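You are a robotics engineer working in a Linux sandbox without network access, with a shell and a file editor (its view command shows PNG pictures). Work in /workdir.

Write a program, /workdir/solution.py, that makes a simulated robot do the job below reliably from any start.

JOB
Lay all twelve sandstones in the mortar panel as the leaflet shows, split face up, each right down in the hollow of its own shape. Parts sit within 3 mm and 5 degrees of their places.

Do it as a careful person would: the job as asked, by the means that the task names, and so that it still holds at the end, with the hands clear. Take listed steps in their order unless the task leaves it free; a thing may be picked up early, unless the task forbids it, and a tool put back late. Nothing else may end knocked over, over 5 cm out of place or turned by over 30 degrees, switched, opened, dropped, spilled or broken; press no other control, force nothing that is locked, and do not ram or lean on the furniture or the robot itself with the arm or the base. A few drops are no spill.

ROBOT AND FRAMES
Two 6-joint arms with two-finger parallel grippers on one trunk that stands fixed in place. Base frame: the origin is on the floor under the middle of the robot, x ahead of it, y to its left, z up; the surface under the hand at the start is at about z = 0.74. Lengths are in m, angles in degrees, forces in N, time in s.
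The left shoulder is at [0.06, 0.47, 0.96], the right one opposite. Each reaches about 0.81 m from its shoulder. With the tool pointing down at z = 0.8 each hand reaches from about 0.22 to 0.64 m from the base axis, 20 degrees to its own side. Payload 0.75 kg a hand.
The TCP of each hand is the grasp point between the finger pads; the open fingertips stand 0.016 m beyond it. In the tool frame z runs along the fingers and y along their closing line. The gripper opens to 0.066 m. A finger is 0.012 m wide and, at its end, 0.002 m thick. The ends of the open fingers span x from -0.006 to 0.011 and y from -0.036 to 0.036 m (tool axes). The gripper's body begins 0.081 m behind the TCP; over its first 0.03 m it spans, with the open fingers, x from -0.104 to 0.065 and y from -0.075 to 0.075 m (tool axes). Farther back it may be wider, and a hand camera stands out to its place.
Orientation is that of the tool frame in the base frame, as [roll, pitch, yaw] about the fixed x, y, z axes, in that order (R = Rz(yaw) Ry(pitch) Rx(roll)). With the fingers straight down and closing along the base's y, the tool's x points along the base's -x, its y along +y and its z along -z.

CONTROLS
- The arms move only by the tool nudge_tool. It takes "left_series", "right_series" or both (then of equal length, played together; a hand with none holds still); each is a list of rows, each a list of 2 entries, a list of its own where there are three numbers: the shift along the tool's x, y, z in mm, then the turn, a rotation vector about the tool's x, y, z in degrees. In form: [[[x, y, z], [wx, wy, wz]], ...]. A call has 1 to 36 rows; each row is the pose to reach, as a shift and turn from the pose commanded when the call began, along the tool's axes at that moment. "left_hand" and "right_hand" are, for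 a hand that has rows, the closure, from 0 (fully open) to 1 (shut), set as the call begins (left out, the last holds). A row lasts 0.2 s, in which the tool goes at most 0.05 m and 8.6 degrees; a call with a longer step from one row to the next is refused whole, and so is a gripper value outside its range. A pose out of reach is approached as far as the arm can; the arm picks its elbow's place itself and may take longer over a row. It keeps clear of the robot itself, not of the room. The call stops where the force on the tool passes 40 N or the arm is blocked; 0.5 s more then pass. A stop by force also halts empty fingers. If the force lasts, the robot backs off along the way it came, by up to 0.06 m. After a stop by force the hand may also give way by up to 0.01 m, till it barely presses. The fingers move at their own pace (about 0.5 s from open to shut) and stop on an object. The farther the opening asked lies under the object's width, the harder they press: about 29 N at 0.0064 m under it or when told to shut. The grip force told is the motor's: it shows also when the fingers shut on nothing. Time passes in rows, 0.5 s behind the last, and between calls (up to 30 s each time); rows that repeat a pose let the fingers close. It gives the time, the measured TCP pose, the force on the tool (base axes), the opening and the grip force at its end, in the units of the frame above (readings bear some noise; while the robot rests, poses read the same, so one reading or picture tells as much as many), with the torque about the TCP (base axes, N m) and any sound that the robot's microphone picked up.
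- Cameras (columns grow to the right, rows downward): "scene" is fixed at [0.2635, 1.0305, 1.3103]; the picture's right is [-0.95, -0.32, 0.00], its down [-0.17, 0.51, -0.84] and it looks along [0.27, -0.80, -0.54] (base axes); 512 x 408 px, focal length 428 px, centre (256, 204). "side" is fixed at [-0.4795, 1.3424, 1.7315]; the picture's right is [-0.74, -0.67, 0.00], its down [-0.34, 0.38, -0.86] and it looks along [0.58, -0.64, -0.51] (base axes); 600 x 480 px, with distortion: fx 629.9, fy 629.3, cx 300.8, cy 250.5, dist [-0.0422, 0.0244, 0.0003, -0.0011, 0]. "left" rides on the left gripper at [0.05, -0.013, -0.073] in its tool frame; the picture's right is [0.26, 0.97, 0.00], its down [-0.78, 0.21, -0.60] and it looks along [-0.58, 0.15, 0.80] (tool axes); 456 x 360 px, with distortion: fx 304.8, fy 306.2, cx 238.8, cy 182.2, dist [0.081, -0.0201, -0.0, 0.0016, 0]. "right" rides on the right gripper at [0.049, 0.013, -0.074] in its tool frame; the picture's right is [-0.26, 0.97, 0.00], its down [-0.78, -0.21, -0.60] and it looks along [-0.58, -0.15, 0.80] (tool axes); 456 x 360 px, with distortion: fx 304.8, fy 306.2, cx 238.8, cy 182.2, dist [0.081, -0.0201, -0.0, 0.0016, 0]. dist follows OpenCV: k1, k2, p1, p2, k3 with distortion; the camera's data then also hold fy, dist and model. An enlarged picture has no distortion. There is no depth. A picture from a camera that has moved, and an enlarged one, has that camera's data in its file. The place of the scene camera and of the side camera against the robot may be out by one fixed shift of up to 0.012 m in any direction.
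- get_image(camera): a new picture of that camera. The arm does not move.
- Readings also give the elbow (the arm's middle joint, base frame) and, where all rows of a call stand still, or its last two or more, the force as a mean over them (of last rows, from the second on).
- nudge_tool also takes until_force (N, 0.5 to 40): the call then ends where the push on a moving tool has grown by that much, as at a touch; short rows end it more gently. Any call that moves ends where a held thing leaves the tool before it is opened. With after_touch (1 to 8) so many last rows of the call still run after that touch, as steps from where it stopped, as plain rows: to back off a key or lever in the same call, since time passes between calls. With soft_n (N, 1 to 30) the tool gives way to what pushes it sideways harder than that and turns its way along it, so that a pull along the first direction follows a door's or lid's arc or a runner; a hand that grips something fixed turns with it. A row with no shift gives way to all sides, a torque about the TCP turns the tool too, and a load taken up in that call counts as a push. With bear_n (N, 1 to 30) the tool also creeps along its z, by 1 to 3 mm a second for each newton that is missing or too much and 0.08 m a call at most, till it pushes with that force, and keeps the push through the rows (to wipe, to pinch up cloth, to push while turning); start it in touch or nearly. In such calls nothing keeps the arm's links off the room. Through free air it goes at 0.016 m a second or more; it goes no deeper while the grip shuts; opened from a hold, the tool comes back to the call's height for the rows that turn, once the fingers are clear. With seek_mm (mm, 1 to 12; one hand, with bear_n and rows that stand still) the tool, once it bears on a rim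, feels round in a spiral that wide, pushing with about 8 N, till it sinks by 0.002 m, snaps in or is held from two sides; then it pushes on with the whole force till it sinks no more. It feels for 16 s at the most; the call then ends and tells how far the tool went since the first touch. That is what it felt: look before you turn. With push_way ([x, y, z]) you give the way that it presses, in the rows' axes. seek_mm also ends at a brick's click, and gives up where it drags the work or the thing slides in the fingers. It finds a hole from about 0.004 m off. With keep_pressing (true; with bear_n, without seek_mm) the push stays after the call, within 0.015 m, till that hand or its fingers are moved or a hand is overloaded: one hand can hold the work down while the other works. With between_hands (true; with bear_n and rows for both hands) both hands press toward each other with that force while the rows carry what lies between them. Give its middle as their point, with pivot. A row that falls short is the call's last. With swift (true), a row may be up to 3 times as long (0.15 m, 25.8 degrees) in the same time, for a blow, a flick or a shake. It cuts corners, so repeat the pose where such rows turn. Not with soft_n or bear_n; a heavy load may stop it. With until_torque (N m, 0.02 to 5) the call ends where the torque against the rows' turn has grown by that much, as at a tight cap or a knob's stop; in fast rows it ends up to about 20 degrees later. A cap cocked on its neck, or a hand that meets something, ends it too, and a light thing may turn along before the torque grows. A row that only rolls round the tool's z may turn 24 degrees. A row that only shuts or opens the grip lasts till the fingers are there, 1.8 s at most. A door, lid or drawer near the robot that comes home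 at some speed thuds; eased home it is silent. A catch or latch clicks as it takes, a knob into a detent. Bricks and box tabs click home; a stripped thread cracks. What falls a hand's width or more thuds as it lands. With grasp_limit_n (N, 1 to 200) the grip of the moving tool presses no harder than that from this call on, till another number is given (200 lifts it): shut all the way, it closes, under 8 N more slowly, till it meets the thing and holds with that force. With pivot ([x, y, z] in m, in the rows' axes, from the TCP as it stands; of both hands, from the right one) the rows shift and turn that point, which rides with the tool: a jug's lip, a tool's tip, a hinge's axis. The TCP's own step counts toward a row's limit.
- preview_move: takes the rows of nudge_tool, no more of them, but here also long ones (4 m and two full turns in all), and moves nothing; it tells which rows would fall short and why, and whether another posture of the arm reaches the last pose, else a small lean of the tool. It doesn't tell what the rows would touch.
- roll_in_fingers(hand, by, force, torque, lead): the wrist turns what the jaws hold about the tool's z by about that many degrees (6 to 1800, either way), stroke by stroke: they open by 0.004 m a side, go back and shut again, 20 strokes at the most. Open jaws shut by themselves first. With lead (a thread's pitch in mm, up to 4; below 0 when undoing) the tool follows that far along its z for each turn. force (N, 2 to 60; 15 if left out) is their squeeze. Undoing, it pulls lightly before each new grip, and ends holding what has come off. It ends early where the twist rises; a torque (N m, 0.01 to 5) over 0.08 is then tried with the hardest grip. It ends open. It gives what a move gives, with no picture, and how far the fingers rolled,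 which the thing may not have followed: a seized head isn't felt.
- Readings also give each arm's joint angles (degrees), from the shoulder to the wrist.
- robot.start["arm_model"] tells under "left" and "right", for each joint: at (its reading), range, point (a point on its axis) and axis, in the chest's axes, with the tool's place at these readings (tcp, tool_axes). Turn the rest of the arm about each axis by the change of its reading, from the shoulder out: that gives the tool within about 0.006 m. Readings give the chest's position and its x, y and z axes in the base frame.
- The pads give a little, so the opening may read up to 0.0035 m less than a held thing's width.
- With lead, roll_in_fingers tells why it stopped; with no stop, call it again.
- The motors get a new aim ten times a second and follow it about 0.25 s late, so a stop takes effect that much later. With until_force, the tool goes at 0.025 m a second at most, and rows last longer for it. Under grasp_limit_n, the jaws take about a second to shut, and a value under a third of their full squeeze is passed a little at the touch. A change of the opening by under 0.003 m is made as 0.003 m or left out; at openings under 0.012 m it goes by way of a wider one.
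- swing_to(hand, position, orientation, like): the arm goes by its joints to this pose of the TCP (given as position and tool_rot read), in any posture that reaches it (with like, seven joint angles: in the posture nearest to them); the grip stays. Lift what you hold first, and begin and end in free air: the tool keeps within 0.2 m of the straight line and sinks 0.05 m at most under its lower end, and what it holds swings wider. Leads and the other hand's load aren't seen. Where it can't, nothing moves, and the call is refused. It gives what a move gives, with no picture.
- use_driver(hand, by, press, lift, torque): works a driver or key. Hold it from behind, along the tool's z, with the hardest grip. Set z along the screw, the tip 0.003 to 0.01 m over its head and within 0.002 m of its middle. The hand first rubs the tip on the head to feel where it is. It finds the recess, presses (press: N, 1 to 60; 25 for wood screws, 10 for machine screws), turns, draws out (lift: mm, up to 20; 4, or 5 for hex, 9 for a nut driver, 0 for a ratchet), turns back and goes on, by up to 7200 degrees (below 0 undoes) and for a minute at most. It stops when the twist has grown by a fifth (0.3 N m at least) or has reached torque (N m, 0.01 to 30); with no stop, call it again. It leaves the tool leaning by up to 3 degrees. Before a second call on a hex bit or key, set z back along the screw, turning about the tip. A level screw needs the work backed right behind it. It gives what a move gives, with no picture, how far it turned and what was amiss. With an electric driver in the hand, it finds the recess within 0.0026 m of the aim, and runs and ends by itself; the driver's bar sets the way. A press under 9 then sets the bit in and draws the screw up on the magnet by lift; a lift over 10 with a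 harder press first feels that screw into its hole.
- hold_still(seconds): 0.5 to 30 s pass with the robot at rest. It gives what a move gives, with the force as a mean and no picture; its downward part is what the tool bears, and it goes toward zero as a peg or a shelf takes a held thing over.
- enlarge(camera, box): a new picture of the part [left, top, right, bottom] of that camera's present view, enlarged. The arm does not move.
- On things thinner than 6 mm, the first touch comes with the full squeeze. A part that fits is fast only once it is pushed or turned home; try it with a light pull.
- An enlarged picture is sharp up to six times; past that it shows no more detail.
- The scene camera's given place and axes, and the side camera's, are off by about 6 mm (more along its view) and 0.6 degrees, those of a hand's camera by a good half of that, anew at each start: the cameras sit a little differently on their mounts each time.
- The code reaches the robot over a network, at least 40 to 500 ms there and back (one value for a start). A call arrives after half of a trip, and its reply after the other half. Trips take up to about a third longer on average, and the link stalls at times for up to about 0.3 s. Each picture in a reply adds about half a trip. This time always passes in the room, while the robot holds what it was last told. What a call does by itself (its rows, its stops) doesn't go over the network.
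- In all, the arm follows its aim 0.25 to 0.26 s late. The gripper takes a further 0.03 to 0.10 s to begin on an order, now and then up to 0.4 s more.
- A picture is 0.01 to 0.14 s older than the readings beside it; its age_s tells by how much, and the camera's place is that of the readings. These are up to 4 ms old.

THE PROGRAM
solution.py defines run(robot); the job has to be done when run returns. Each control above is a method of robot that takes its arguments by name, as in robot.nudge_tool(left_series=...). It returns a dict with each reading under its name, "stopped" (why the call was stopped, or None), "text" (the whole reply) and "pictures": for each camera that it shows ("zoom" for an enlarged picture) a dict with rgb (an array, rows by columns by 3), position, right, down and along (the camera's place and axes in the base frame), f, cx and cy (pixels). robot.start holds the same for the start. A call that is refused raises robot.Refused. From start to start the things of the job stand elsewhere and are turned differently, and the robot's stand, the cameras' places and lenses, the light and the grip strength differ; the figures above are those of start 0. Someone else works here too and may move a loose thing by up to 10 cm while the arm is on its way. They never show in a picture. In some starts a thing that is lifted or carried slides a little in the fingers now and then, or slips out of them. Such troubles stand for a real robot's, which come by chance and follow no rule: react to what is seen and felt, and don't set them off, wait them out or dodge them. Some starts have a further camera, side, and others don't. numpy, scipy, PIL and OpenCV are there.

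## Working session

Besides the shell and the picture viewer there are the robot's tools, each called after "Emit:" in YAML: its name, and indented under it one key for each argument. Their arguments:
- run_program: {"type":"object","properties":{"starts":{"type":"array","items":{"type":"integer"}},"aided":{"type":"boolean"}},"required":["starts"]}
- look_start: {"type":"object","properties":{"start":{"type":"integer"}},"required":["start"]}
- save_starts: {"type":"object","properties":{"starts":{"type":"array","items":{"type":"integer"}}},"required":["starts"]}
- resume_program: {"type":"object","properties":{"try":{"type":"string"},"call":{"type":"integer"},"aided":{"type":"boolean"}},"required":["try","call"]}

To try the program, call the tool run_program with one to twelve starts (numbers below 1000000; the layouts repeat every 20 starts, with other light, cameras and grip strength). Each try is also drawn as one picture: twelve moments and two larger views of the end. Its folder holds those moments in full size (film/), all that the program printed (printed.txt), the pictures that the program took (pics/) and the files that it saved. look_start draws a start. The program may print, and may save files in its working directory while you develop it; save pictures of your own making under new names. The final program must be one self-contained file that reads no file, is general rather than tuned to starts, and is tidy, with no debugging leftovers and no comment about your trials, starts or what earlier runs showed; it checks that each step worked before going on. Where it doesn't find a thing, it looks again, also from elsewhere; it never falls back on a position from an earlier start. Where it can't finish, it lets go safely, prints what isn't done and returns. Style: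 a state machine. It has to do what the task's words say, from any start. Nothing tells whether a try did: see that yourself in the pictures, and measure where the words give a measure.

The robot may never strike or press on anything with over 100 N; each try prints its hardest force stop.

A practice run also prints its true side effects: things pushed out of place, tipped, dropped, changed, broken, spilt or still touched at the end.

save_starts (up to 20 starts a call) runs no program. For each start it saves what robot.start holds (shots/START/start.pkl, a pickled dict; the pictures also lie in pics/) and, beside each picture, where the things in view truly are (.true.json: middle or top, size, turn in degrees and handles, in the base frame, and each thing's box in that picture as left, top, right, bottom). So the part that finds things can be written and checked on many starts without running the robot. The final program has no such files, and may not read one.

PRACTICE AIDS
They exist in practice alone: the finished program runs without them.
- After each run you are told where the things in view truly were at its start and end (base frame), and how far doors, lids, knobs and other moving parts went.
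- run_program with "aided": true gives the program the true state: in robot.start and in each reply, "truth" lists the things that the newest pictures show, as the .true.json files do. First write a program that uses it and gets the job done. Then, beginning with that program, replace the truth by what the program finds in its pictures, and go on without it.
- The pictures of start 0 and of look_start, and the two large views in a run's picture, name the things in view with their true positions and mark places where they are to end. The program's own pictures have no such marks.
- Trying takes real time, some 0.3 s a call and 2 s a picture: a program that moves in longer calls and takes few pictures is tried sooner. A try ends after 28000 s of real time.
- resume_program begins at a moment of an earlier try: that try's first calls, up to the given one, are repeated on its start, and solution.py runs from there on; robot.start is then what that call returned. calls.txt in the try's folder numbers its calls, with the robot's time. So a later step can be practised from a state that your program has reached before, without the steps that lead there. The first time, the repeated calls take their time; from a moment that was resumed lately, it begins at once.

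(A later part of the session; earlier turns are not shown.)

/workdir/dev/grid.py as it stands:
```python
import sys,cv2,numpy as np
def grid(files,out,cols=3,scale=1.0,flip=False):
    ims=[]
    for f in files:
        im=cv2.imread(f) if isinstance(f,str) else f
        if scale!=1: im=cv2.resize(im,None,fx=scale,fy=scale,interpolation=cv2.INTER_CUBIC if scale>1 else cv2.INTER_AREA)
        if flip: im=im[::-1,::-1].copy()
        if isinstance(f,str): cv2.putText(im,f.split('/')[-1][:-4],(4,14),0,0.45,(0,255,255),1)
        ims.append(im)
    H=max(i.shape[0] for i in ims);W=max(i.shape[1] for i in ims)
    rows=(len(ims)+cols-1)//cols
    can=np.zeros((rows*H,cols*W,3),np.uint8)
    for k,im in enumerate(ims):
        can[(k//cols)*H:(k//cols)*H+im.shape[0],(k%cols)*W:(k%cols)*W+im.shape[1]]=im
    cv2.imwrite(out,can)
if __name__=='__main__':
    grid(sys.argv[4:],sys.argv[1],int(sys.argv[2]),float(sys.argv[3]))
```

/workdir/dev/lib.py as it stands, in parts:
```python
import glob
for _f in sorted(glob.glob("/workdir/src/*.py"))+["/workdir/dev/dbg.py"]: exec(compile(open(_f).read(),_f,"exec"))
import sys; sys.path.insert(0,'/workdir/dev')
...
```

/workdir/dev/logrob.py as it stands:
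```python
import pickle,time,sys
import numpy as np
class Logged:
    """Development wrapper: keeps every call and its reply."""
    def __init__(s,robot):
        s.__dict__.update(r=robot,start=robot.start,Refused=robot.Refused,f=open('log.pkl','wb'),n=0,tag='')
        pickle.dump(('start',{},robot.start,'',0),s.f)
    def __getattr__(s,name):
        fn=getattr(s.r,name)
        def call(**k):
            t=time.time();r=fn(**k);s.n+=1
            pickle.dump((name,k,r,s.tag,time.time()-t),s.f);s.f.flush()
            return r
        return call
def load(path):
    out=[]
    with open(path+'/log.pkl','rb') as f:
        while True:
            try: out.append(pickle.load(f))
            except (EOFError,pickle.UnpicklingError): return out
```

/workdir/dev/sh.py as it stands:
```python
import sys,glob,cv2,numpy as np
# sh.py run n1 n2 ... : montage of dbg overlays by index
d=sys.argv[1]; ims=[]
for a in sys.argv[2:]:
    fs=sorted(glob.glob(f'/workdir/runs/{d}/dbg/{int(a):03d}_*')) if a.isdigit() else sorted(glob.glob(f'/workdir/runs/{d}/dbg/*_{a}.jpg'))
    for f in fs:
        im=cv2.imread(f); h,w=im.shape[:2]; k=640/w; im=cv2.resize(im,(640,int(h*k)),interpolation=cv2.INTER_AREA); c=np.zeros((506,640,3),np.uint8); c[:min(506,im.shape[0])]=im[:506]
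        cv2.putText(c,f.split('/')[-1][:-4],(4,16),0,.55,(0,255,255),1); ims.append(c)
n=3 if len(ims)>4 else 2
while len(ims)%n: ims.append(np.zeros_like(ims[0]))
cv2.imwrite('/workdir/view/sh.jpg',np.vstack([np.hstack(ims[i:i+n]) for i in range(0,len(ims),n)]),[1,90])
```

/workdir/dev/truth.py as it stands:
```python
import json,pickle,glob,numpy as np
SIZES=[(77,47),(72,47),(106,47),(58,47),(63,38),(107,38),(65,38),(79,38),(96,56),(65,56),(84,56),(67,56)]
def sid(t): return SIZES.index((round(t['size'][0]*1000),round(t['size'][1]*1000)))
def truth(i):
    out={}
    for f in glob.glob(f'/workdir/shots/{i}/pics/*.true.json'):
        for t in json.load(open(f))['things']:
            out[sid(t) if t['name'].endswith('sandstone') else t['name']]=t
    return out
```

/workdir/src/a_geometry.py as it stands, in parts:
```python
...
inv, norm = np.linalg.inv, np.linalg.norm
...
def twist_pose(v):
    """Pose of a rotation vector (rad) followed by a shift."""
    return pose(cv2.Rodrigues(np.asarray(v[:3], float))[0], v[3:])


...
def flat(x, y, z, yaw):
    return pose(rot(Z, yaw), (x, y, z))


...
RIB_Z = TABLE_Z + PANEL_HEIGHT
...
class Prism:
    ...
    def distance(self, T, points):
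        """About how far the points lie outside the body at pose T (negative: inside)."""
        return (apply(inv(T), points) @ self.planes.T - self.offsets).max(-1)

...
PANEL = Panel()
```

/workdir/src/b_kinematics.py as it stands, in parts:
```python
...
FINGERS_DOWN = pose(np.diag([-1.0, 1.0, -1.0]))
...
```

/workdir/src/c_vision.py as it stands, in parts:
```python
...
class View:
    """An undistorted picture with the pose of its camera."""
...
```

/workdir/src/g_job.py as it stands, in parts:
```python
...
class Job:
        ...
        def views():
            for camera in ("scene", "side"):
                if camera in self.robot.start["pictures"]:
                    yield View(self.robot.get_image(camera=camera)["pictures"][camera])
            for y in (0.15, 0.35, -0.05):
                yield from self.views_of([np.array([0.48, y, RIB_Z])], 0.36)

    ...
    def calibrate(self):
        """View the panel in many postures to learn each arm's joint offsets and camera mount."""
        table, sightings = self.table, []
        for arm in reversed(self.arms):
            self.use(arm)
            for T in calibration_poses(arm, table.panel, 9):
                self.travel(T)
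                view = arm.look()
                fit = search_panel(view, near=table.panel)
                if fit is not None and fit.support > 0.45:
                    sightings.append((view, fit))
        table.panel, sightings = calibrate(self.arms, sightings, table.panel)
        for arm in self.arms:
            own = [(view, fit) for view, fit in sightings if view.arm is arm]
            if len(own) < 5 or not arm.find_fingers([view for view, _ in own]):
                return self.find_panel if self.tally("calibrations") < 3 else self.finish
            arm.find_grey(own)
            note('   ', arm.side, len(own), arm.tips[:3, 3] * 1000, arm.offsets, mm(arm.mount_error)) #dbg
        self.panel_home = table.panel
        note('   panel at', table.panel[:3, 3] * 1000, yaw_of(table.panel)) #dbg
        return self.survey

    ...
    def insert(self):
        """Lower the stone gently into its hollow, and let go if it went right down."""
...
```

View /workdir/view/sh.jpg

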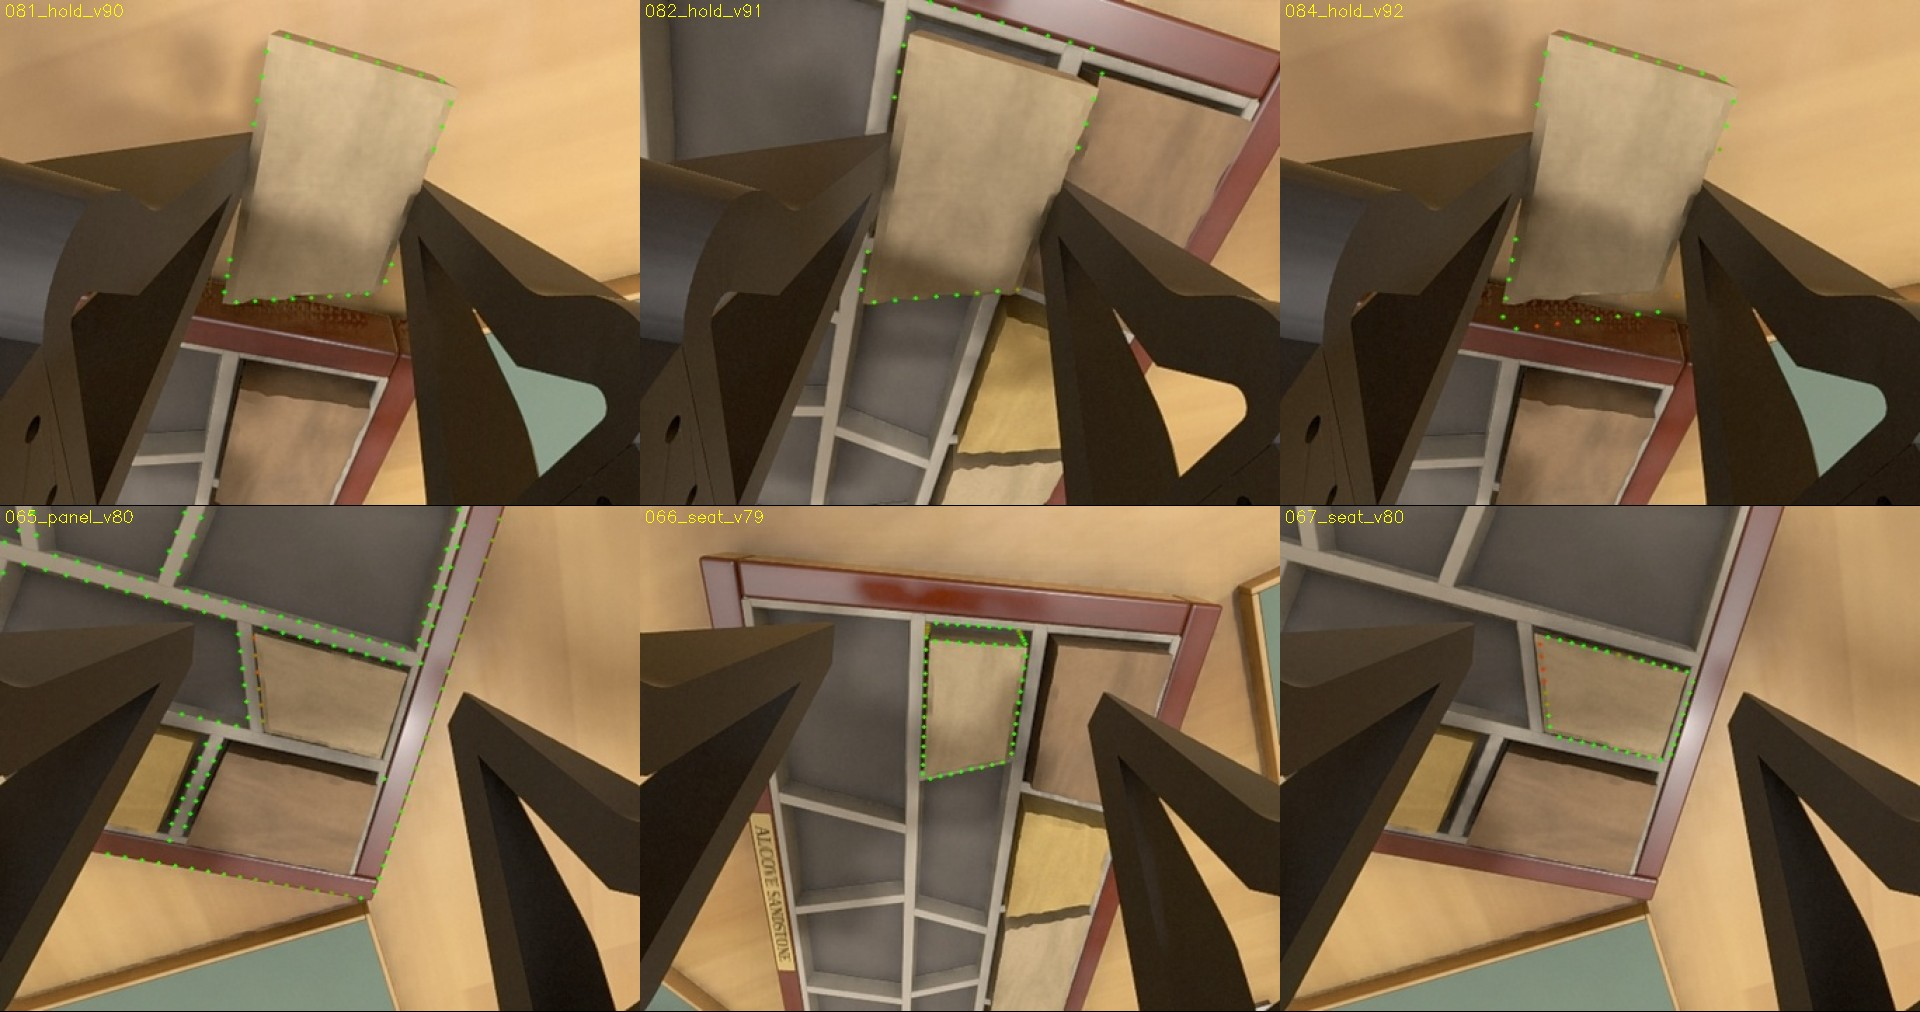

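```bash
cd /workdir; grep -v '^     v' runs/010_start0/notes.txt | tail -n +331 | grep -v "   panel 0\|   down\|   shut\|   over\|   put\|set down at" | cut -c1-110 | sed 's/  */ /g' | awk '/^--/{printf "\n%s |",$0; next}{printf "%s;",$0}' | cut -c1-260 | tail -n 125
```

```text
-- inspect 6 left t=1532 | found 11 0.62 [676.2 617.8 751.6] yaw 53 tilt 16;
-- search 6 left t=1546 | found 9 0.78 [552. 622.6 752.1] yaw -144 tilt 0; found 7 0.75 [664.3 509.8 752. ] yaw 128 tilt 3; found 11 0.67 [677. 617.3 750.2] yaw 53 tilt 16;
-- search 6 left t=1562 | found 11 0.73 [676.4 617.5 751.1] yaw 52 tilt 16;
-- search 6 left t=1573 | found 6 0.81 [397. 614.5 752.5] yaw -48 tilt 0;
-- pick 6 left t=1584 | grip left p0 a0 h16 cost 0.0 lay 0.066 [ 22.2 23.9 116. 1.5 41.4 70.5]; pre 0.87 0.85 47 col 1.0 [-0.1 -0.4 0.2 -0. -0.6 -0.3]; hold 0.74 0.64 27 col 1.4 [-0.8 -1.6 0.1 0.6 -0.1 -0.5] open -0.6;
-- carry 6 left t=1599 | lay cost 0.0 [ 0.8 1.6 -0.1 1.8 1.5 18.6];
-- align 6 left t=1611 | hold 0.82 0.78 27 col 1.6 [-0.4 0.7 0.2 -0.2 -0.1 0.2] open -0.6;
-- insert 6 left t=1611 | in [ 0.3 -0.1 -0.2 -0.6 -0.2 -0.1] [-4.4, 3.3, 3.3];
-- check 6 left t=1624 | seat 6 0.76 0.72 110 col 0.6 [ 2.9 -1. -0.1 -0.4 0.2 0. ];
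-- choose 6 left t=1632 |
-- inspect 7 left t=1632 | found 7 0.70 [664.4 511.6 750.7] yaw 129 tilt 3;
-- pick 7 left t=1642 | grip left p-16 a0 h12 cost 0.4 fetch 0.066 [ 8.7 59.6 48.8 -13.9 65.5 -114.3]; pre 0.89 0.89 45 col 1.3 [ 0. -0.1 -0.5 -0.1 0.8 0.9]; hold 0.90 0.90 26 col 1.7 [-0.2 -0.3 -0.1 -0.3 -0.1 -0.5] open -0.6;
-- carry 7 left t=1662 | lay cost inf [ 0.2 16.3 0.2 1.1 -0.6 12.4];
-- set_down 7 left t=1662 | hold 0.89 0.88 27 col 2.2 [ 0.4 -0.6 -0.1 0.3 0.1 -0.1] open -0.6;
-- pick 7 left t=1686 | grip left p16 a0 h16 cost 0.4 lay 0.066 [-58.8 43.6 81.8 20. 48.7 -70.4]; pre 0.89 0.87 40 col 1.7 [ 0.1 -0.1 -0.5 -2.1 -0.4 -1.4]; hold 0.88 0.87 41 col 1.6 [ 1.1 -0.1 0.5 -0.3 0.5 -0.1] open -0.6;
-- carry 7 left t=1702 | lay cost 0.0 [ -1.2 -15.9 -0.4 0.4 -0.8 17.6];
-- align 7 left t=1710 | hold 0.84 0.84 41 col 1.9 [ 0.2 0.3 0. -0.3 -0. 0.4] open -0.6;
-- insert 7 left t=1710 | in [-0.2 -0. 0.2 -1. 0.5 -1. ] [-6.4, 3.1, 2.7];
-- check 7 left t=1727 | seat 7 0.70 0.54 108 col 0.6 [ 0.9 -1.7 0.3 -0.7 0.8 0.6];
-- choose 7 left t=1738 |
-- inspect 8 left t=1738 | found 8 0.75 [ 385.8 -207.6 751.9] yaw -63 tilt 1;
-- pick 8 right t=1756 | grip right p0 a0 h11 cost 0.0 fetch 0.066 [ 38. 30.3 104.4 2.4 45.7 97.6]; pre 0.89 0.86 44 col 0.6 [-0.1 -0. -0.2 1.3 -0.1 -0.7]; hold 0.88 0.84 34 col 1.2 [-0.4 0.2 -0.3 0.9 -0.2 -0.1] open -0.3;
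-- carry 8 right t=1775 | lay cost inf [ 0.4 -0.2 0.3 -0.5 -0.6 9.6];
-- set_down 8 right t=1775 | hold 0.85 0.83 34 col 1.8 [ 0.2 -0.9 0.2 -0.2 0. 0.1] open -0.3;
-- pick 8 right t=1793 | grip left p0 a0 h16 cost 0.0 lay 0.066 [-55.7 46.5 74.5 1.5 60.2 -55.1]; pre 0.23 0.22 47 col 4.5 [-0.1 -0.1 2.8 3.9 0.6 -0.1];
-- inspect 8 left t=1807 |
-- search 8 left t=1816 | found 8 0.79 [278.5 119.3 738. ] yaw -3 tilt 0;
-- inspect 8 left t=1828 | found 8 0.84 [278.6 118.8 738.8] yaw -2 tilt 0;
-- pick 8 left t=1836 | grip left p-16 a0 h16 cost 0.4 lay 0.066 [-52.1 37.8 94.4 -12.6 60.3 -41.1]; pre 0.90 0.89 48 col 1.7 [-0.1 -0. 0. 0.7 0.2 -0.3]; hold 0.89 0.88 35 col 2.1 [-0.4 -0.5 0. 0.2 -0.1 -0.1] open -0.3;
-- carry 8 left t=1851 | lay cost 0.0 [ 0.4 16.5 0. -1.2 -0.8 15.7];
-- align 8 left t=1858 | hold 0.85 0.83 34 col 3.1 [-0.2 -0.5 0.1 -0.8 -0.2 1.3] open -0.3;
-- insert 8 left t=1858 | in [-0.3 0.4 -0.2 -1.1 -0.6 0.8] [-1.4, -0.7, 3.8];
-- check 8 left t=1872 | seat 8 0.78 0.76 112 col 1.4 [-0.3 -1.9 -0.9 -0.5 -1.5 2.6];
-- choose 8 left t=1881 |
-- inspect 9 left t=1881 | found 9 0.82 [552.7 623.1 750.9] yaw -144 tilt 0;
-- pick 9 left t=1891 | grip left p-8 a0 h16 cost 0.1 lay 0.066 [ 15.3 40.4 84.6 5.2 48.7 157.1]; pre 0.87 0.84 42 col 1.6 [-0.1 -0.3 -0.2 -0.5 -0.2 1.2]; hold 0.87 0.87 33 col 2.5 [-0.2 -1.5 0.2 0.6 0.3 0.4] open -0.6;
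-- carry 9 left t=1907 | lay cost 0.0 [ 0.2 9.5 -0.2 -0. 2. 14.8];
-- align 9 left t=1919 | hold 0.86 0.83 31 col 1.9 [ 0. -1.1 -0.6 -0. -0.5 1.1] open -0.6;
-- insert 9 left t=1919 | in [-0.2 -0.1 -0.3 0. 0.7 1.6] [-2.7, 2.7, 7.6];
-- check 9 left t=1933 | seat 9 0.65 0.65 108 col 1.6 [ 1. 1.7 0.6 -1.9 0.4 6.9];
-- inspect 9 left t=1941 | found 9 0.62 [430.8 159.5 760.4] yaw -31 tilt 4;
-- pick 9 left t=1948 | grip left p8 a0 h16 cost 0.1 lay 0.066 [-41.8 36.6 89.5 6.5 50.1 -14. ]; pre 0.73 0.70 51 col 0.9 [-0.3 -0.8 -0.6 -1.7 -4.6 -0.2]; hold 0.81 0.76 32 col 1.6 [ 3.6 -25.6 0.1 8.9 -0.7 -6.8] open -0.6;
-- carry 9 left t=1962 | lay cost 0.0 [-3.6 17.6 0.1 0.3 4.4 22.3];
-- align 9 left t=1969 | hold 0.76 0.62 29 col 1.5 [ 2.6 4.3 0.6 -2.8 -2.1 6.1] open -0.6;
-- align 9 left t=1972 | hold 0.80 0.80 55 col 1.3 [-1.5 17.3 -0.1 -0.1 3.8 -5.4] open -0.6;
-- align 9 left t=1977 | hold 0.82 0.82 57 col 1.4 [-1.7 1.5 -0.6 -0.1 -0.4 -0.8] open -0.6;
-- insert 9 left t=1977 | in [ 0.2 -0.4 0. 1.8 -0.2 0.2] [-1.3, 1.6, 6.4];
-- check 9 left t=1992 | seat 9 0.67 0.58 110 col 1.1 [-2.5 0.5 -1.7 -1.7 -2.2 5.7];
-- inspect 9 left t=2000 | found 9 0.67 [429.8 157.1 760.2] yaw -31 tilt 0;
-- pick 9 left t=2007 | grip left p-24 a0 h17 cost 1.0 lay 0.066 [-39.1 59.3 48.6 -1.5 97.2 -7.2]; pre 0.84 0.81 44 col 0.8 [-0.2 0.1 0.6 2.1 0. -4.5]; hold 0.79 0.77 32 col 1.5 [-1. -0.2 -1.2 0.1 0. 0.1] open -0.6;
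-- carry 9 left t=2023 | lay cost 0.0 [ 0.7 24.2 1.4 -0.9 2. 16.8];
-- align 9 left t=2028 | hold 0.81 0.78 31 col 0.9 [ 1.7 0.3 -0.1 0.7 -0.8 -0.3] open -0.6;
-- insert 9 left t=2028 | in [-0.1 0.3 -0. -0.5 -0.2 2.5] [-5.7, 4.6, 9.0];
-- check 9 left t=2042 | seat 9 0.69 0.60 106 col 0.2 [ 0.5 -0. 0.5 -1.4 0.9 2.2];
-- choose 9 left t=2051 |
-- inspect 10 left t=2051 | found 10 0.65 [ 663.4 -214.4 752.2] yaw -131 tilt 15;
-- pick 10 right t=2071 | grip right p44 a0 h18 cost 3.4 fetch 0.066 [ 14.1 61.5 48.7 36.3 51.1 -51.5]; pre 0.83 0.80 55 col 1.8 [-0.6 1.4 0.4 -2.2 1.3 -1.9]; hold 0.77 0.74 47 col 0.8 [-0.3 -1. 2.1 -0.4 -0.8 2.9] open -0.3;
-- carry 10 right t=2088 | lay cost inf [ 68.2 -1.6 164.5 1.8 -0.7 12.3];
-- set_down 10 right t=2088 | hold 0.74 0.70 50 col 0.5 [-0.4 -0.2 -0.5 0. 0.4 -0.3] open -0.3;
-- pick 10 right t=2109 | grip left p0 a0 h16 cost 0.0 lay 0.066 [-53.6 47.8 71.9 1.5 61.5 126.8]; pre 0.90 0.89 39 col 3.0 [-0.2 0.1 -2.1 -3.5 0.6 -2.2]; hold 0.89 0.89 43 col 3.6 [-1.4 -0.9 0.3 -0.2 -0.4 0. ] open -0.3;
-- carry 10 left t=2138 | lay cost 0.0 [ 1.4 0.9 -0.3 0.5 -1.4 15.3];
-- align 10 left t=2152 | hold 0.88 0.88 44 col 2.2 [ 0.2 1.1 0.1 -0.7 -0.5 1. ] open -0.3;
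-- insert 10 left t=2152 | in [-0.3 -0.3 -0. 0.2 -0. -0.1] [-0.7, 1.4, 4.4];
-- check 10 left t=2165 | seat 10 0.78 0.77 145 col 1.3 [-2.1 0.5 -0.2 -0.3 -0.8 -0.5];
-- choose 10 left t=2174 |
-- inspect 11 left t=2174 | found 11 0.66 [676.5 617.8 751.1] yaw 52 tilt 15;
-- pick 11 left t=2187 | grip left p-30 a-12 h17 s0 r-6 cost 5.8 fetch 0.066 [ 6. 63.5 40.6 21.5 68. 128.7]; pre 0.87 0.86 40 col 1.3 [ 0. 0. 0.5 -0.4 -0.6 0.1]; hold 0.89 0.88 27 col 0.6 [ 6.6 -0.1 -0.3 -0.8 2.1 -0.9] open 0.3;
-- carry 11 left t=2206 | lay cost 5.3 [ 45.8 -9.7 -171.8 -11.6 0.7 18.5];
-- set_down 11 left t=2206 | hold 0.90 0.90 28 col 2.2 [ 0.2 -0.7 0.5 0. -0. -0.4] open 0.3;
-- pick 11 left t=2229 | grip left p16 a0 h16 cost 0.4 lay 0.066 [ -8.3 20.8 128.3 -12.5 45.7 153.1]; pre 0.87 0.85 47 col 1.8 [-0. -0.6 -0.3 0.5 -2.9 -0.8]; hold 0.81 0.79 48 col 1.9 [ 0. -1.6 0. 0.9 0.3 -0.2] open -0.6;
-- carry 11 left t=2253 | lay cost 0.6 [ -0. -14.4 -0. 0.4 0.5 18.4];
-- align 11 left t=2265 | hold 0.79 0.77 47 col 2.7 [-0.3 0.3 -0.2 -0.5 -0.2 -0.1] open -0.6;
-- insert 11 left t=2265 | in [-0.1 -0.3 0.3 0.5 0.3 -0.7] [-3.2, 3.0, 1.4];
-- check 11 left t=2278 | seat 11 0.79 0.75 113 col 1.3 [-0.7 -3.3 0.7 1.6 -0.3 0.7];
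-- choose 11 left t=2288 |
-- check_all 11 left t=2288 | seat 0 0.76 0.74 101 col 1.0 [-1.1 -0.8 -0.2 -0.5 -0.2 -2.7]; seat 1 0.80 0.77 84 col 1.3 [ 0.3 -2.3 0.1 2. -0.5 -1.5]; seat 2 0.73 0.70 80 col 0.7 [ 0. -1.5 0.1 1.4 -0.4 8.8]; seat 3 0.80 0.78 86 col 1.6 [ 0.6 -3.4 -0.1 1.9 0.9 1
-- choose left t=2306 |
-- inspect 2 left t=2306 | found 2 0.77 [555. 219.8 753.9] yaw -30 tilt 0;
-- check 2 left t=2314 | seat 2 0.80 0.78 137 col 0.9 [-0.8 -1.5 -0. -0.7 -0.2 -0.1];
-- choose 2 left t=2321 |
-- inspect 4 left t=2321 | found 4 0.74 [378.7 262.3 766.8] yaw -31 tilt 9;
-- pick 4 left t=2329 | grip left p0 a0 h16 cost 0.0 lay 0.054 [-38.5 24.7 111. 13.1 47.5 -15.8]; pre 0.73 0.67 43 col 1.2 [-0.2 -0.6 1.1 -0.3 -1.8 0.4];
-- inspect 4 left t=2353 | found 4 0.68 [378.7 258.3 756.4] yaw -30 tilt 3;
-- pick 4 left t=2361 |
-- choose left t=2361 |
-- inspect 8 left t=2361 | found 8 0.71 [361.6 201.5 752.9] yaw -31 tilt 0;
-- check 8 left t=2372 | seat 8 0.81 0.78 112 col 1.4 [-0.2 -1.1 -0.7 -1. -1.1 1.7];
-- choose 8 left t=2381 |
-- inspect 9 left t=2381 | found 9 0.67 [431. 156.6 755.7] yaw -30 tilt 3;
-- check 9 left t=2389 | seat 9 0.71 0.63 128 col 0.7 [-0.4 -2.4 0.5 -0.8 -0.8 2.7];
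-- choose 9 left t=2397 |
-- inspect 10 left t=2397 | found 10 0.63 [497.5 119.9 757.8] yaw -31 tilt 0;
-- pick 10 left t=2404 | grip left p0 a0 h16 cost 0.0 lay 0.066 [-39.2 55.2 53.4 1.5 72.6 -8. ]; pre 0.65 0.53 51 col 1.7 [-0.2 -0.6 0.2 1.3 3.1 3. ]; hold 0.80 0.78 37 col 2.4 [-0. 2.8 1.1 -3.4 -0.5 -7.3] open -0.3;
-- carry 10 left t=2424 | lay cost 0.0 [ 0. -2.8 -1.1 2.2 -0.9 22.1];
-- align 10 left t=2430 | hold 0.84 0.81 29 col 2.7 [ 1.5 1.4 0.4 -5.8 -2.2 5.7] open -0.3;
-- insert 10 left t=2430 | in [-0.2 -0.9 0.2 3.4 -1.7 10.9] [-6.1, 5.6, 12.1];
-- align 10 left t=2438 | hold 0.81 0.77 30 col 3.6 [-0.2 -1.5 0.8 3.6 0.5 -0.9] open -0.3;
-- insert 10 left t=2438 | in [-0.2 -0.8 -0.1 2.9 -2.4 10.4] [-4.1, 0.9, 11.1];
-- align 10 left t=2453 | hold 0.83 0.81 30 col 3.2 [ 0.6 -0.8 0.5 1.3 1. -1.2] open -0.3;
-- insert 10 left t=2453 | in [-0.1 -1.2 0.3 4.6 0.8 14. ] [-5.8, 4.5, 12.6];
-- align 10 left t=2467 | hold 0.86 0.84 29 col 2.7 [-0.3 -0.7 -1.1 -3.1 1.8 -0.3] open -0.3;
-- insert 10 left t=2467 | in [-0. 0.2 0.4 -1.5 0.3 2.2] [-1.1, 1.0, 9.8];
-- check 10 left t=2482 | seat 10 0.72 0.68 141 col 1.1 [-0.7 -0.5 -1.2 0.7 -0.8 -0.5];
-- choose 10 left t=2490 |
-- inspect 11 left t=2490 | found 11 0.74 [566.2 79.5 753.3] yaw -30 tilt 4;
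-- pick 11 left t=2500 | grip left p16 a6 h16 cost 0.7 lay 0.06399999999999999 [-38.3 59.8 47. 2.7 54.7 -9. ]; pre 0.70 0.68 44 col 2.4 [ 0. -1.2 -1. -0.7 -0.8 1.8]; hold 0.81 0.80 41 col 2.5 [ 0.6 4. -0.3 -0.9 0.4 -2.9] open -0.6;
-- carry 11 left t=2517 | lay cost 0.0 [ -0.5 -20. 0.4 5.1 0.6 19.1];
-- align 11 left t=2522 | hold 0.80 0.78 42 col 2.9 [ 0.8 -0.1 0.4 0.3 0.3 -0.5] open -0.6;
-- insert 11 left t=2522 | in [-0.1 -0.5 0. 0.7 -0.3 -1.1] [0.8, 0.3, 2.9];
-- check 11 left t=2536 | seat 11 0.76 0.75 113 col 0.9 [-1.4 -3.4 0.4 1.9 -0.6 0.2];
-- inspect 11 left t=2545 | found 11 0.63 [565.1 80.2 753.7] yaw -29 tilt 0;
-- check 11 left t=2553 | seat 11 0.76 0.75 113 col 0.7 [-1.9 -3.8 0.4 2.1 -0.9 0.1];
-- inspect 11 left t=2561 | found 11 0.64 [565.2 80. 754.2] yaw -30 tilt 0;
-- check 11 left t=2568 | seat 11 0.75 0.75 113 col 0.9 [-1.8 -3.5 0.2 1.9 -0.8 0.4];
-- inspect 11 left t=2577 | found 11 0.64 [566.3 79.9 760.9] yaw -29 tilt 8;
-- pick 11 left t=2584 | grip left p30 a0 h17 cost 1.6 lay 0.066 [-39.9 47.8 76.6 19.6 19.9 -25.7]; pre 0.58 0.52 43 col 2.5 [ 0.1 -1.5 2.2 -3. -1.8 0.5];
-- inspect 11 left t=2605 | found 11 0.61 [565.4 79.6 762.2] yaw -31 tilt 7;
-- pick 11 left t=2616 | grip left p16 a0 h16 cost 0.4 lay 0.066 [-39.3 54.2 57.6 6.4 46.4 -11.1]; pre 0.71 0.67 41 col 1.7 [-0.1 1. -2.2 -1.8 -1.4 -5.5]; hold 0.71 0.67 48 col 2.7 [ 0.2 5.2 1.5 0.9 0.1 -4.8] open -0.1;
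-- carry 11 left t=2636 | lay cost 0.0 [ -0.4 -21.2 -1.4 -2.1 0.8 20.5];
-- align 11 left t=2641 | hold 0.73 0.68 49 col 2.7 [-0.8 0.2 0.5 0.2 -0.1 -0.6] open -0.1;
-- insert 11 left t=2641 | in [ 0.2 0. 0. -0.6 1.1 -1.5] [-7.9, 6.6, 2.8];
-- check 11 left t=2659 | seat 11 0.85 0.84 100 col 1.1 [-1. -2.4 -0.1 -0.1 0.7 0.2];
-- choose 11 left t=2668 |
-- check_all 11 left t=2668 |
-- finish left t=2686 |
```

```bash
cd /workdir; head -20 runs/010_start0/calls.txt | cut -c1-200; ls -l --time-style=full-iso runs/010_start0/dbg | awk '{print $7,$9}' | sed -n '2p;3p;10p;20p;100p;200p;300p;400p'; ls -l --time-style=full-iso runs/010_start2/dbg | awk '{print $7,$9}' | sed -n '2p;3p;10p;20p;100p;200p;300p;400p'; ls -l --time-style=full-iso runs/010_start0/ runs/010_start2; ls runs/010_start0/pics | head -4; cut -d' ' -f1- runs/010_start0/calls.txt | grep -o "nudge_tool\|enlarge\|swing_to\|get_image" | sort | uniq -c
```

```text
1 1.8 s swing_to
2 3.6 s swing_to
3 5.0 s nudge_tool
4 5.1 s get_image
5 6.9 s nudge_tool
6 12.1 s nudge_tool
7 12.1 s enlarge
8 15.2 s nudge_tool
9 15.3 s enlarge
10 17.8 s nudge_tool
11 17.9 s enlarge
12 20.6 s nudge_tool
13 20.7 s enlarge
14 23.1 s nudge_tool
15 23.2 s enlarge
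16 25.3 s nudge_tool
17 25.4 s enlarge
18 27.5 s nudge_tool
19 27.6 s enlarge
20 30.2 s nudge_tool
15:53:50.865475147 000_bare.jpg
15:54:09.847224954 001_found_v31.jpg
15:55:16.067382648 008_hold_v37.jpg
15:56:00.609039867 018_hold_v44.jpg
16:04:25.411976935 098_pre_v104.jpg
16:13:12.201504119 198_panel_v176.jpg
16:21:50.830973761 298_hold_v255.jpg
16:25:56.635889395 398_pre_v295.jpg
15:53:54.051934576 000_bare.jpg
15:54:12.747645319 001_found_v30.jpg
15:55:21.578278780 008_hold_v37.jpg
15:56:11.537363424 018_found_v45.jpg
16:04:54.161081563 098_found_v105.jpg
16:14:23.528864916 198_found_v175.jpg
16:20:54.514405681 298_hold_v223.jpg
runs/010_start0/:
total 68252
-rw-r--r-- 1 agent agent    30025 1970-01-01 00:00:00.000000000 +0000 calls.txt
drwxr-xr-x 2 agent agent    20480 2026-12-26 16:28:32.972037991 +0000 dbg
drwxr-xr-x 2 agent agent     4096 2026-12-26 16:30:09.060042044 +0000 film
-rw-r--r-- 1 agent agent  1230888 1970-01-01 00:00:00.000000000 +0000 film.png
-rw-r--r-- 1 agent agent    51941 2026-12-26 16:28:32.977375109 +0000 notes.txt
drwxr-xr-x 2 agent agent    20480 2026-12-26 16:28:32.884377732 +0000 pics
-rw-r--r-- 1 agent agent       39 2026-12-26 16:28:36.232038129 +0000 printed.txt
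-rw-r--r-- 1 agent agent    89040 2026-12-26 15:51:53.164193161 +0000 solution.py
-rw-r--r-- 1 agent agent 68424777 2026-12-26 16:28:32.896037988 +0000 views.pkl

runs/010_start2:
total 52164
-rw-r--r-- 1 agent agent    23874 1970-01-01 00:00:00.000000000 +0000 calls.txt
drwxr-xr-x 2 agent agent    20480 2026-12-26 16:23:28.092025132 +0000 dbg
drwxr-xr-x 2 agent agent     4096 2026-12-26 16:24:42.316028262 +0000 film
-rw-r--r-- 1 agent agent  1300862 1970-01-01 00:00:00.000000000 +0000 film.png
-rw-r--r-- 1 agent agent    41291 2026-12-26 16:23:28.096025132 +0000 notes.txt
drwxr-xr-x 2 agent agent    20480 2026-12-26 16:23:27.997206380 +0000 pics
-rw-r--r-- 1 agent agent       28 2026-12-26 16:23:31.424025272 +0000 printed.txt
-rw-r--r-- 1 agent agent    89040 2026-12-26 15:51:52.129196541 +0000 solution.py
-rw-r--r-- 1 agent agent 51894763 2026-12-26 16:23:28.008025128 +0000 views.pkl
000_left.json
000_left.png
000_right.json
000_right.png
    322 enlarge
      1 get_image
    980 nudge_tool
      3 swing_to
```

```bash
cd /workdir; cat > dev/brief.sh <<'E'
#!/bin/bash
# one line per state
grep -v '^     v' /workdir/runs/$1/notes.txt | grep -v "   panel 0\|   down\|   shut\|   over\|   put\|set down at" | cut -c1-120 | sed 's/  */ /g' | awk '/^--/{printf "\n%s |",$0; next}{printf "%s;",$0}' | cut -c1-${2:-260}
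E
chmod +x dev/brief.sh; grep '^--' runs/010_start2/notes.txt | awk '{printf "%s%s ", substr($2,1,5), ($3 ~ /^[0-9]/ ? $3 : "")}'; echo; grep -n '!!' runs/010_start*/notes.txt | head; dev/brief.sh 010_start0 | sed -n '/t=1042/,/t=1532/p' | grep -v "^-- \(carry\|choose\)" | cut -c1-200 | tail -32
```

```text
start find_ calib surve choos inspe0 pick0 carry0 set_d0 pick0 carry0 align0 inser0 check0 inspe0 searc0 searc0 searc0 pick0 carry0 align0 set_d0 pick0 carry0 align0 inser0 check0 choos0 inspe1 pick1 carry1 align1 inser1 check1 choos1 inspe2 pick2 carry2 align2 inser2 check2 choos2 inspe3 pick3 carry3 set_d3 pick3 carry3 align3 locat3 carry3 align3 inser3 check3 choos3 inspe4 pick4 carry4 set_d4 pick4 carry4 align4 set_d4 pick4 carry4 align4 set_d4 pick4 carry4 align4 inser4 align4 inser4 check4 choos4 inspe5 pick5 carry5 set_d5 pick5 carry5 align5 inser5 check5 choos5 inspe6 pick6 carry6 align6 set_d6 pick6 carry6 align6 inser6 check6 choos6 inspe7 pick7 carry7 align7 inser7 align7 inser7 check7 inspe7 pick7 carry7 align7 inser7 check7 choos7 inspe8 pick8 carry8 set_d8 pick8 carry8 align8 inser8 check8 choos8 inspe9 pick9 carry9 align9 set_d9 pick9 carry9 align9 inser9 align9 inser9 align9 set_d9 pick9 carry9 align9 set_d9 pick9 carry9 align9 inser9 align9 align9 inser9 check9 inspe9 pick9 carry9 align9 inser9 align9 inser9 align9 align9 inser9 check9 choos9 inspe10 pick10 carry10 set_d10 pick10 carry10 align10 inser10 check10 choos10 inspe11 pick11 carry11 align11 inser11 align11 inser11 check11 choos11 check11 choos inspe9 pick9 inspe9 pick9 carry9 align9 inser9 set_d9 pick9 carry9 align9 inser9 align9 set_d9 pick9 carry9 align9 inser9 check9 inspe9 pick9 inspe9 pick9 carry9 align9 set_d9 pick9 inspe9 pick9 carry9 align9 inser9 check9 choos9 check9 finis 
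runs/010_start0/notes.txt:603:!! stopped stopped in row 3 (left hand): the held thing left the tool; the commanded pose is now the measured one
runs/010_start0/notes.txt:604:!! trouble Interrupted('stopped in row 3 (left hand): the held thing left the tool; the commanded pose is now the measured one')
runs/010_start0/notes.txt:606:!! lost the stone at [0.4 0.3 0.8]
-- set_down 4 left t=1113 | hold 0.82 0.82 28 col 1.0 [ 0. 3.4 -0.4 1.2 -0.5 -1.9] open -0.6;
-- pick 4 left t=1130 | grip left p-8 a0 h16 cost 0.1 lay 0.066 [-27.5 18.4 131.5 2.1 39.3 2. ]; pre 0.84 0.82 39 col 1.0 [-0.1 0. -0.1 0.3 1.1 -0.9]; hold 0.83 0.78 28 col 1.3 [-0.4 -1.1 -0.2 1.3 -0.
-- align 4 left t=1149 | hold 0.78 0.74 28 col 1.4 [ 0.4 -5.7 0.6 -2.2 0.1 3.4] open -0.6;
-- set_down 4 left t=1149 | hold 0.81 0.77 28 col 1.2 [-0.6 5.7 -0.6 1.5 -0.4 -3.8] open -0.6; hold 0.81 0.77 28 col 0.9 [-0.7 -0.6 0.2 0.5 -0.2 -0.4] open -0.6;
-- pick 4 left t=1172 | grip left p-8 a0 h16 cost 0.1 lay 0.066 [-27.3 18.4 131.4 2.2 39.3 2.5]; pre 0.84 0.82 39 col 0.9 [-0.1 0.1 -0. -0.7 -0.2 -1.2]; hold 0.81 0.77 29 col 0.8 [-1.5 -1.1 -0.2 1.5 -
-- align 4 left t=1194 | hold 0.84 0.84 29 col 1.5 [-0.2 -7.3 0.3 -3. 0.2 4.8] open -0.6;
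-- set_down 4 left t=1194 | hold 0.72 0.71 28 col 1.2 [ 0.8 3.5 -0.9 4.3 -0.2 -2.7] open -0.6; hold 0.82 0.78 29 col 0.8 [-0.6 3.9 0.3 -2. -0.2 -2.4] open -0.6;
-- pick 4 left t=1218 | grip left p-8 a0 h16 cost 0.1 lay 0.066 [-27.4 18.5 131.2 2.2 39.4 2.2]; pre 0.82 0.81 39 col 1.1 [-0.1 0. -0.7 -2. -0.4 -1.1]; hold 0.82 0.77 28 col 1.4 [-0. -1. -1. 0.7 0. 0.
-- align 4 left t=1239 | hold 0.83 0.80 28 col 2.3 [-0.1 1.8 -0. -0.9 0.1 0.8] open -0.6;
-- insert 4 left t=1239 | in [ 0. 0.2 -0.1 -0.9 -1. 0.7] [-1.5, 2.4, 12.7];
-- check 4 left t=1252 | seat 4 0.71 0.62 96 col 0.9 [-1.3 4.6 1. -2. -2.7 3.7];
-- inspect 4 left t=1260 | found 4 0.68 [380.2 260.4 756.7] yaw -31 tilt 10;
-- pick 4 left t=1268 | grip left p8 a0 h16 cost 0.1 lay 0.046 [-40. 21.9 120.1 23.3 32.1 -26.4]; pre 0.67 0.59 44 col 1.0 [-0.3 0.7 0.9 -0.6 -2.4 -2.7]; hold 0.73 0.71 47 col 2.8 [-2.9 1.2 1. 1.3 -1.
-- align 4 left t=1293 | hold 0.68 0.65 47 col 2.5 [-1.6 0.4 -0.6 -0.4 -1.1 0.3] open 0.1;
-- insert 4 left t=1293 | in [-0. -0.1 -0.2 -0.2 0.1 -1.2] [-5.6, 1.3, 8.9];
-- check 4 left t=1306 | seat 4 0.63 0.62 114 col 1.3 [-0.1 5.1 -1.3 -1.8 -0.6 2.4];
-- inspect 4 left t=1315 | found 4 0.63 [380. 262.9 758. ] yaw -31 tilt 11;
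-- pick 4 left t=1322 | grip left p-24 a0 h17 cost 1.0 lay 0.046 [-37.6 41.8 85.8 8.6 80.9 -11.3]; pre 0.80 0.75 39 col 1.0 [-0. -0.1 0.1 -1.7 -0.6 2.5];!! stopped stopped in row 3 (left hand): the he
-- recover 4 left t=1340 |!! lost the stone at [0.4 0.3 0.8];
-- search 4 left t=1347 | found 4 0.64 [378. 259.2 756. ] yaw -30 tilt 0;
-- inspect 4 left t=1359 | found 4 0.66 [376. 259.1 755.8] yaw -30 tilt 5;
-- pick 4 left t=1367 | grip left p8 a0 h16 cost 0.1 lay 0.046 [-32.2 23.3 116.1 -3.9 37.4 2. ]; pre 0.82 0.78 50 col 1.5 [-0. -0.7 -0.3 0.2 0.5 -1.3]; hold 0.76 0.72 46 col 2.3 [ 1.5 -3.1 -1.1 2.8 0.
-- align 4 left t=1392 | hold 0.78 0.78 47 col 1.9 [ 1.9 0.1 0.4 0.1 0.7 -0.3] open -0.4;
-- insert 4 left t=1392 | in [-0.1 0. -0. -0.3 1.1 -1.3] [-1.5, 0.6, 4.2];
-- check 4 left t=1406 | seat 4 0.75 0.67 96 col 1.1 [ 0.4 1.7 -0.4 -0.6 0.5 -0.1];
-- inspect 5 left t=1415 | found 5 0.63 [521.3 -84. 753.9] yaw -92 tilt 4;
-- pick 5 right t=1431 | grip right p-8 a0 h11 cost 0.1 fetch 0.066 [ 38.1 57.1 51.4 5.7 63.9 125.5]; pre 0.85 0.70 42 col 1.1 [-0.1 0.1 -0.5 -0.1 1.6 -1. ]; hold 0.85 0.72 31 col 3.1 [-2. 1.6 -0.6 1.
-- set_down 5 right t=1453 | hold 0.86 0.79 34 col 1.9 [-0.9 -1.5 0.6 1. -0.5 -0.7] open 0.1;
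-- pick 5 right t=1473 | grip left p0 a0 h16 cost 0.0 lay 0.066 [-55.5 46. 75.5 1.5 59.7 -85.8]; pre 0.90 0.85 40 col 1.8 [-0.1 0.2 0. -3.4 -1.5 -1.6]; hold 0.88 0.84 32 col 2.4 [-0.2 0.9 0. -0.2 0.1 
-- align 5 left t=1506 | hold 0.88 0.82 32 col 2.2 [-0.2 0.9 -0. -0.7 -0.3 0.6] open -0.6;
-- insert 5 left t=1506 | in [-0.1 -0.2 0.2 0.1 0.7 -0.6] [-0.6, 1.8, 5.9];
-- check 5 left t=1524 | seat 5 0.83 0.83 100 col 1.2 [ 0.7 -1.2 -0.4 -1. 0.4 0.6];
```

```bash
cd /workdir; cat >> dev/lib.py <<'E'
import re
class _A: pass
def load_views(run):
    out={}
    with open(f'/workdir/runs/{run}/views.pkl','rb') as F:
        while True:
            try: d=pickle.load(F)
            except Exception: break
            out[d['n']]=d
    return out
def asview(d):
    v=View.__new__(View); v.__dict__.update(d); v.rgb=cv2.imdecode(d['rgb'],1); v.clear=cv2.imdecode(d['clear'],0)
    v.log=np.log(v.rgb.astype(np.float32)+12.); return v
def nums(s): return np.array([float(x) for x in re.findall(r'-?\d+\.?\d*(?:e-?\d+)?',s)])
def from_mm(v): return twist_pose(np.r_[np.radians(v[:3]),np.array(v[3:])/1000])
def states(run):
    out=[]
    for l in open(f'/workdir/runs/{run}/notes.txt'):
        if l.startswith('--'):
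            p=l.split(); out.append(dict(name=p[1],k=int(p[2]) if p[2].isdigit() else None,views=[],lines=[],t=int(p[-1][2:])))
        elif l.startswith('     v'): out[-1]['views'].append(int(l.split()[0][1:]))
        else: out[-1]['lines'].append(l.strip())
    return out
E
cat > dev/mkcases.py <<'E'
import sys; sys.path.insert(0,'/workdir/dev')
from lib import *
holds,seats=[],[]
for run in ['010_start0','010_start2']:
    V=load_views(run); S=states(run); laid=[]
    for s in S:
        for l in s['lines']:
            if l.startswith('panel at'): n=nums(l); panel=flat(n[0]/1000,n[1]/1000,RIB_Z,n[3])
    ep=None
    for i,s in enumerate(S):
        if s['name']=='pick':
            ep=None
            if any(l.startswith('hold') for l in s['lines']) and S[i+1]['name']=='carry':
                h=[l for l in s['lines'] if l.startswith('hold')][0]; d=nums(h[h.index('['):h.index(']')])
                l=S[i+1]['lines'][0]; H=inv(from_mm(nums(l[l.index('['):]))@inv(FINGERS_DOWN))
                ep=dict(run=run,k=s['k'],prior=H@inv(from_mm(d)),views=[('pick',V[s['views'][-1]])],t=s['t'],inpanel=PANEL.distance(panel,V[s['views'][-1]]['hand'][None,:3,3]*[1,1,0]+[0,0,.75])[0]<0); holds.append(ep)
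        elif s['name'] in('align','set_down') and ep: ep['views']+=[(s['name'],V[n]) for n in s['views']]
        elif s['name']=='insert': 
            if ep and S[i+1]['name']!='check': ep=None
        elif s['name']=='check' and len(s['views'])==2:
            seats.append(dict(run=run,k=s['k'],views=[V[n] for n in s['views']],panel=panel,laid=[j for j in laid if j!=s['k']],t=s['t']))
            if S[i+1]['name']=='choose' and s['k'] not in laid: laid.append(s['k'])
        elif s['name']=='check_all':
            for k in range(12): seats.append(dict(run=run,k=k,views=[V[n] for n in s['views']],panel=panel,laid=[j for j in range(12) if j!=k],t=s['t'],all=1))
pickle.dump((holds,seats),open('/workdir/view/cases.pkl','wb')); print(len(holds),len(seats))
E
python dev/mkcases.py
python dev/sh.py 010_start0 seat_v66 seat_v67 seat_v56 seat_v57 seat_v45 seat_v46; grep -n "seat " runs/010_start2/notes.txt | cut -c1-90
```

```text
74 92
96:   seat 0 0.71 0.61 136 col 1.3 [ 2.6  2.6  0.4 -0.7  0.2  0.2]
163:   seat 0 0.68 0.60 136 col 1.1 [-0.5  1.   1.1  0.5  0.7 -0.4]
191:   seat 1 0.76 0.70 110 col 0.8 [ 1.8 -1.4 -0.1  1.5  1.7 -0.1]
219:   seat 2 0.63 0.62 171 col 1.2 [ 2.   1.5  1.1 -0.8  0.4 -0.5]
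272:   seat 3 0.82 0.80 94 col 1.1 [ 1.1 -1.5  0.4  1.4 -0.4 -1. ]
360:   seat 4 0.69 0.67 119 col 0.9 [ 0.   1.9  0.9 -1.2 -0.   2.1]
403:   seat 5 0.78 0.67 153 col 0.6 [ 0.3  0.5  0.2  1.2  0.7 -0.4]
450:   seat 6 0.74 0.63 98 col 0.8 [-1.6 -0.1  0.7  1.  -0.6  0.4]
485:   seat 7 0.72 0.70 127 col 0.9 [ 4.  -2.2  0.   0.8  0.7  0.2]
514:   seat 7 0.60 0.54 113 col 1.3 [-1.   0.7 -0.2  0.8 -1.9 -0.6]
557:   seat 8 0.68 0.63 163 col 1.2 [-0.3  2.1  0.8 -0.5 -1.   2.4]
667:   seat 9 0.67 0.63 132 col 0.6 [-2.9  1.3  0.5 -0.4 -2.1  3.8]
714:   seat 9 0.74 0.72 132 col 1.6 [ 1.7  2.   0.1  0.3 -0.7  1.4]
757:   seat 10 0.77 0.71 145 col 1.1 [ 0.3  0.9  0.1  0.5 -0.5 -0.9]
792:   seat 11 0.77 0.75 113 col 1.0 [ 0.5 -1.9  0.5  1.6  0.1 -0.2]
803:   seat 0 0.81 0.79 93 col 1.1 [ 1.2 -0.5  0.5  1.3  1.5 -1.1]
804:   seat 1 0.74 0.65 161 col 1.2 [ 1.6 -1.6 -0.   1.4  1.7 -1. ]
805:   seat 2 0.79 0.77 172 col 0.7 [ 2.  -0.6 -0.  -0.7 -0.2 -0.4]
806:   seat 3 0.74 0.71 151 col 0.7 [-0.7 -1.4  0.6  1.2 -1.5 -1.6]
807:   seat 4 0.76 0.72 121 col 0.8 [-1.9 -0.   0.   0.5  0.1 -1.2]
808:   seat 5 0.77 0.70 183 col 0.6 [-2.   0.5  0.1  1.5  0.4 -0.9]
809:   seat 6 0.79 0.73 158 col 0.6 [-0.2 -0.8 -0.1  0.9  0.4 -1. ]
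810:   seat 7 0.75 0.75 177 col 0.4 [ 3.3 -0.8  0.3  1.3  0.5 -1.9]
811:   seat 8 0.79 0.77 125 col 0.8 [-2.  -1.  -0.2  1.3 -0.2 -1. ]
812:   seat 9 0.69 0.67 95 col 1.6 [-1.7 -3.8 -0.7  2.  -1.2 -0.2]
813:   seat 10 0.78 0.75 149 col 1.3 [-2.2 -0.3 -0.4  1.2 -1.  -2. ]
814:   seat 11 0.76 0.72 136 col 1.5 [-1.1 -0.7 -0.2  0.6 -0.   0.7]
910:   seat 9 0.65 0.58 133 col 1.0 [-3.5  1.1  0.3 -0.3 -2.   3.4]
981:   seat 9 0.73 0.72 132 col 0.6 [ 2.7  1.7  0.1 -1.  -0.8  2.9]
```

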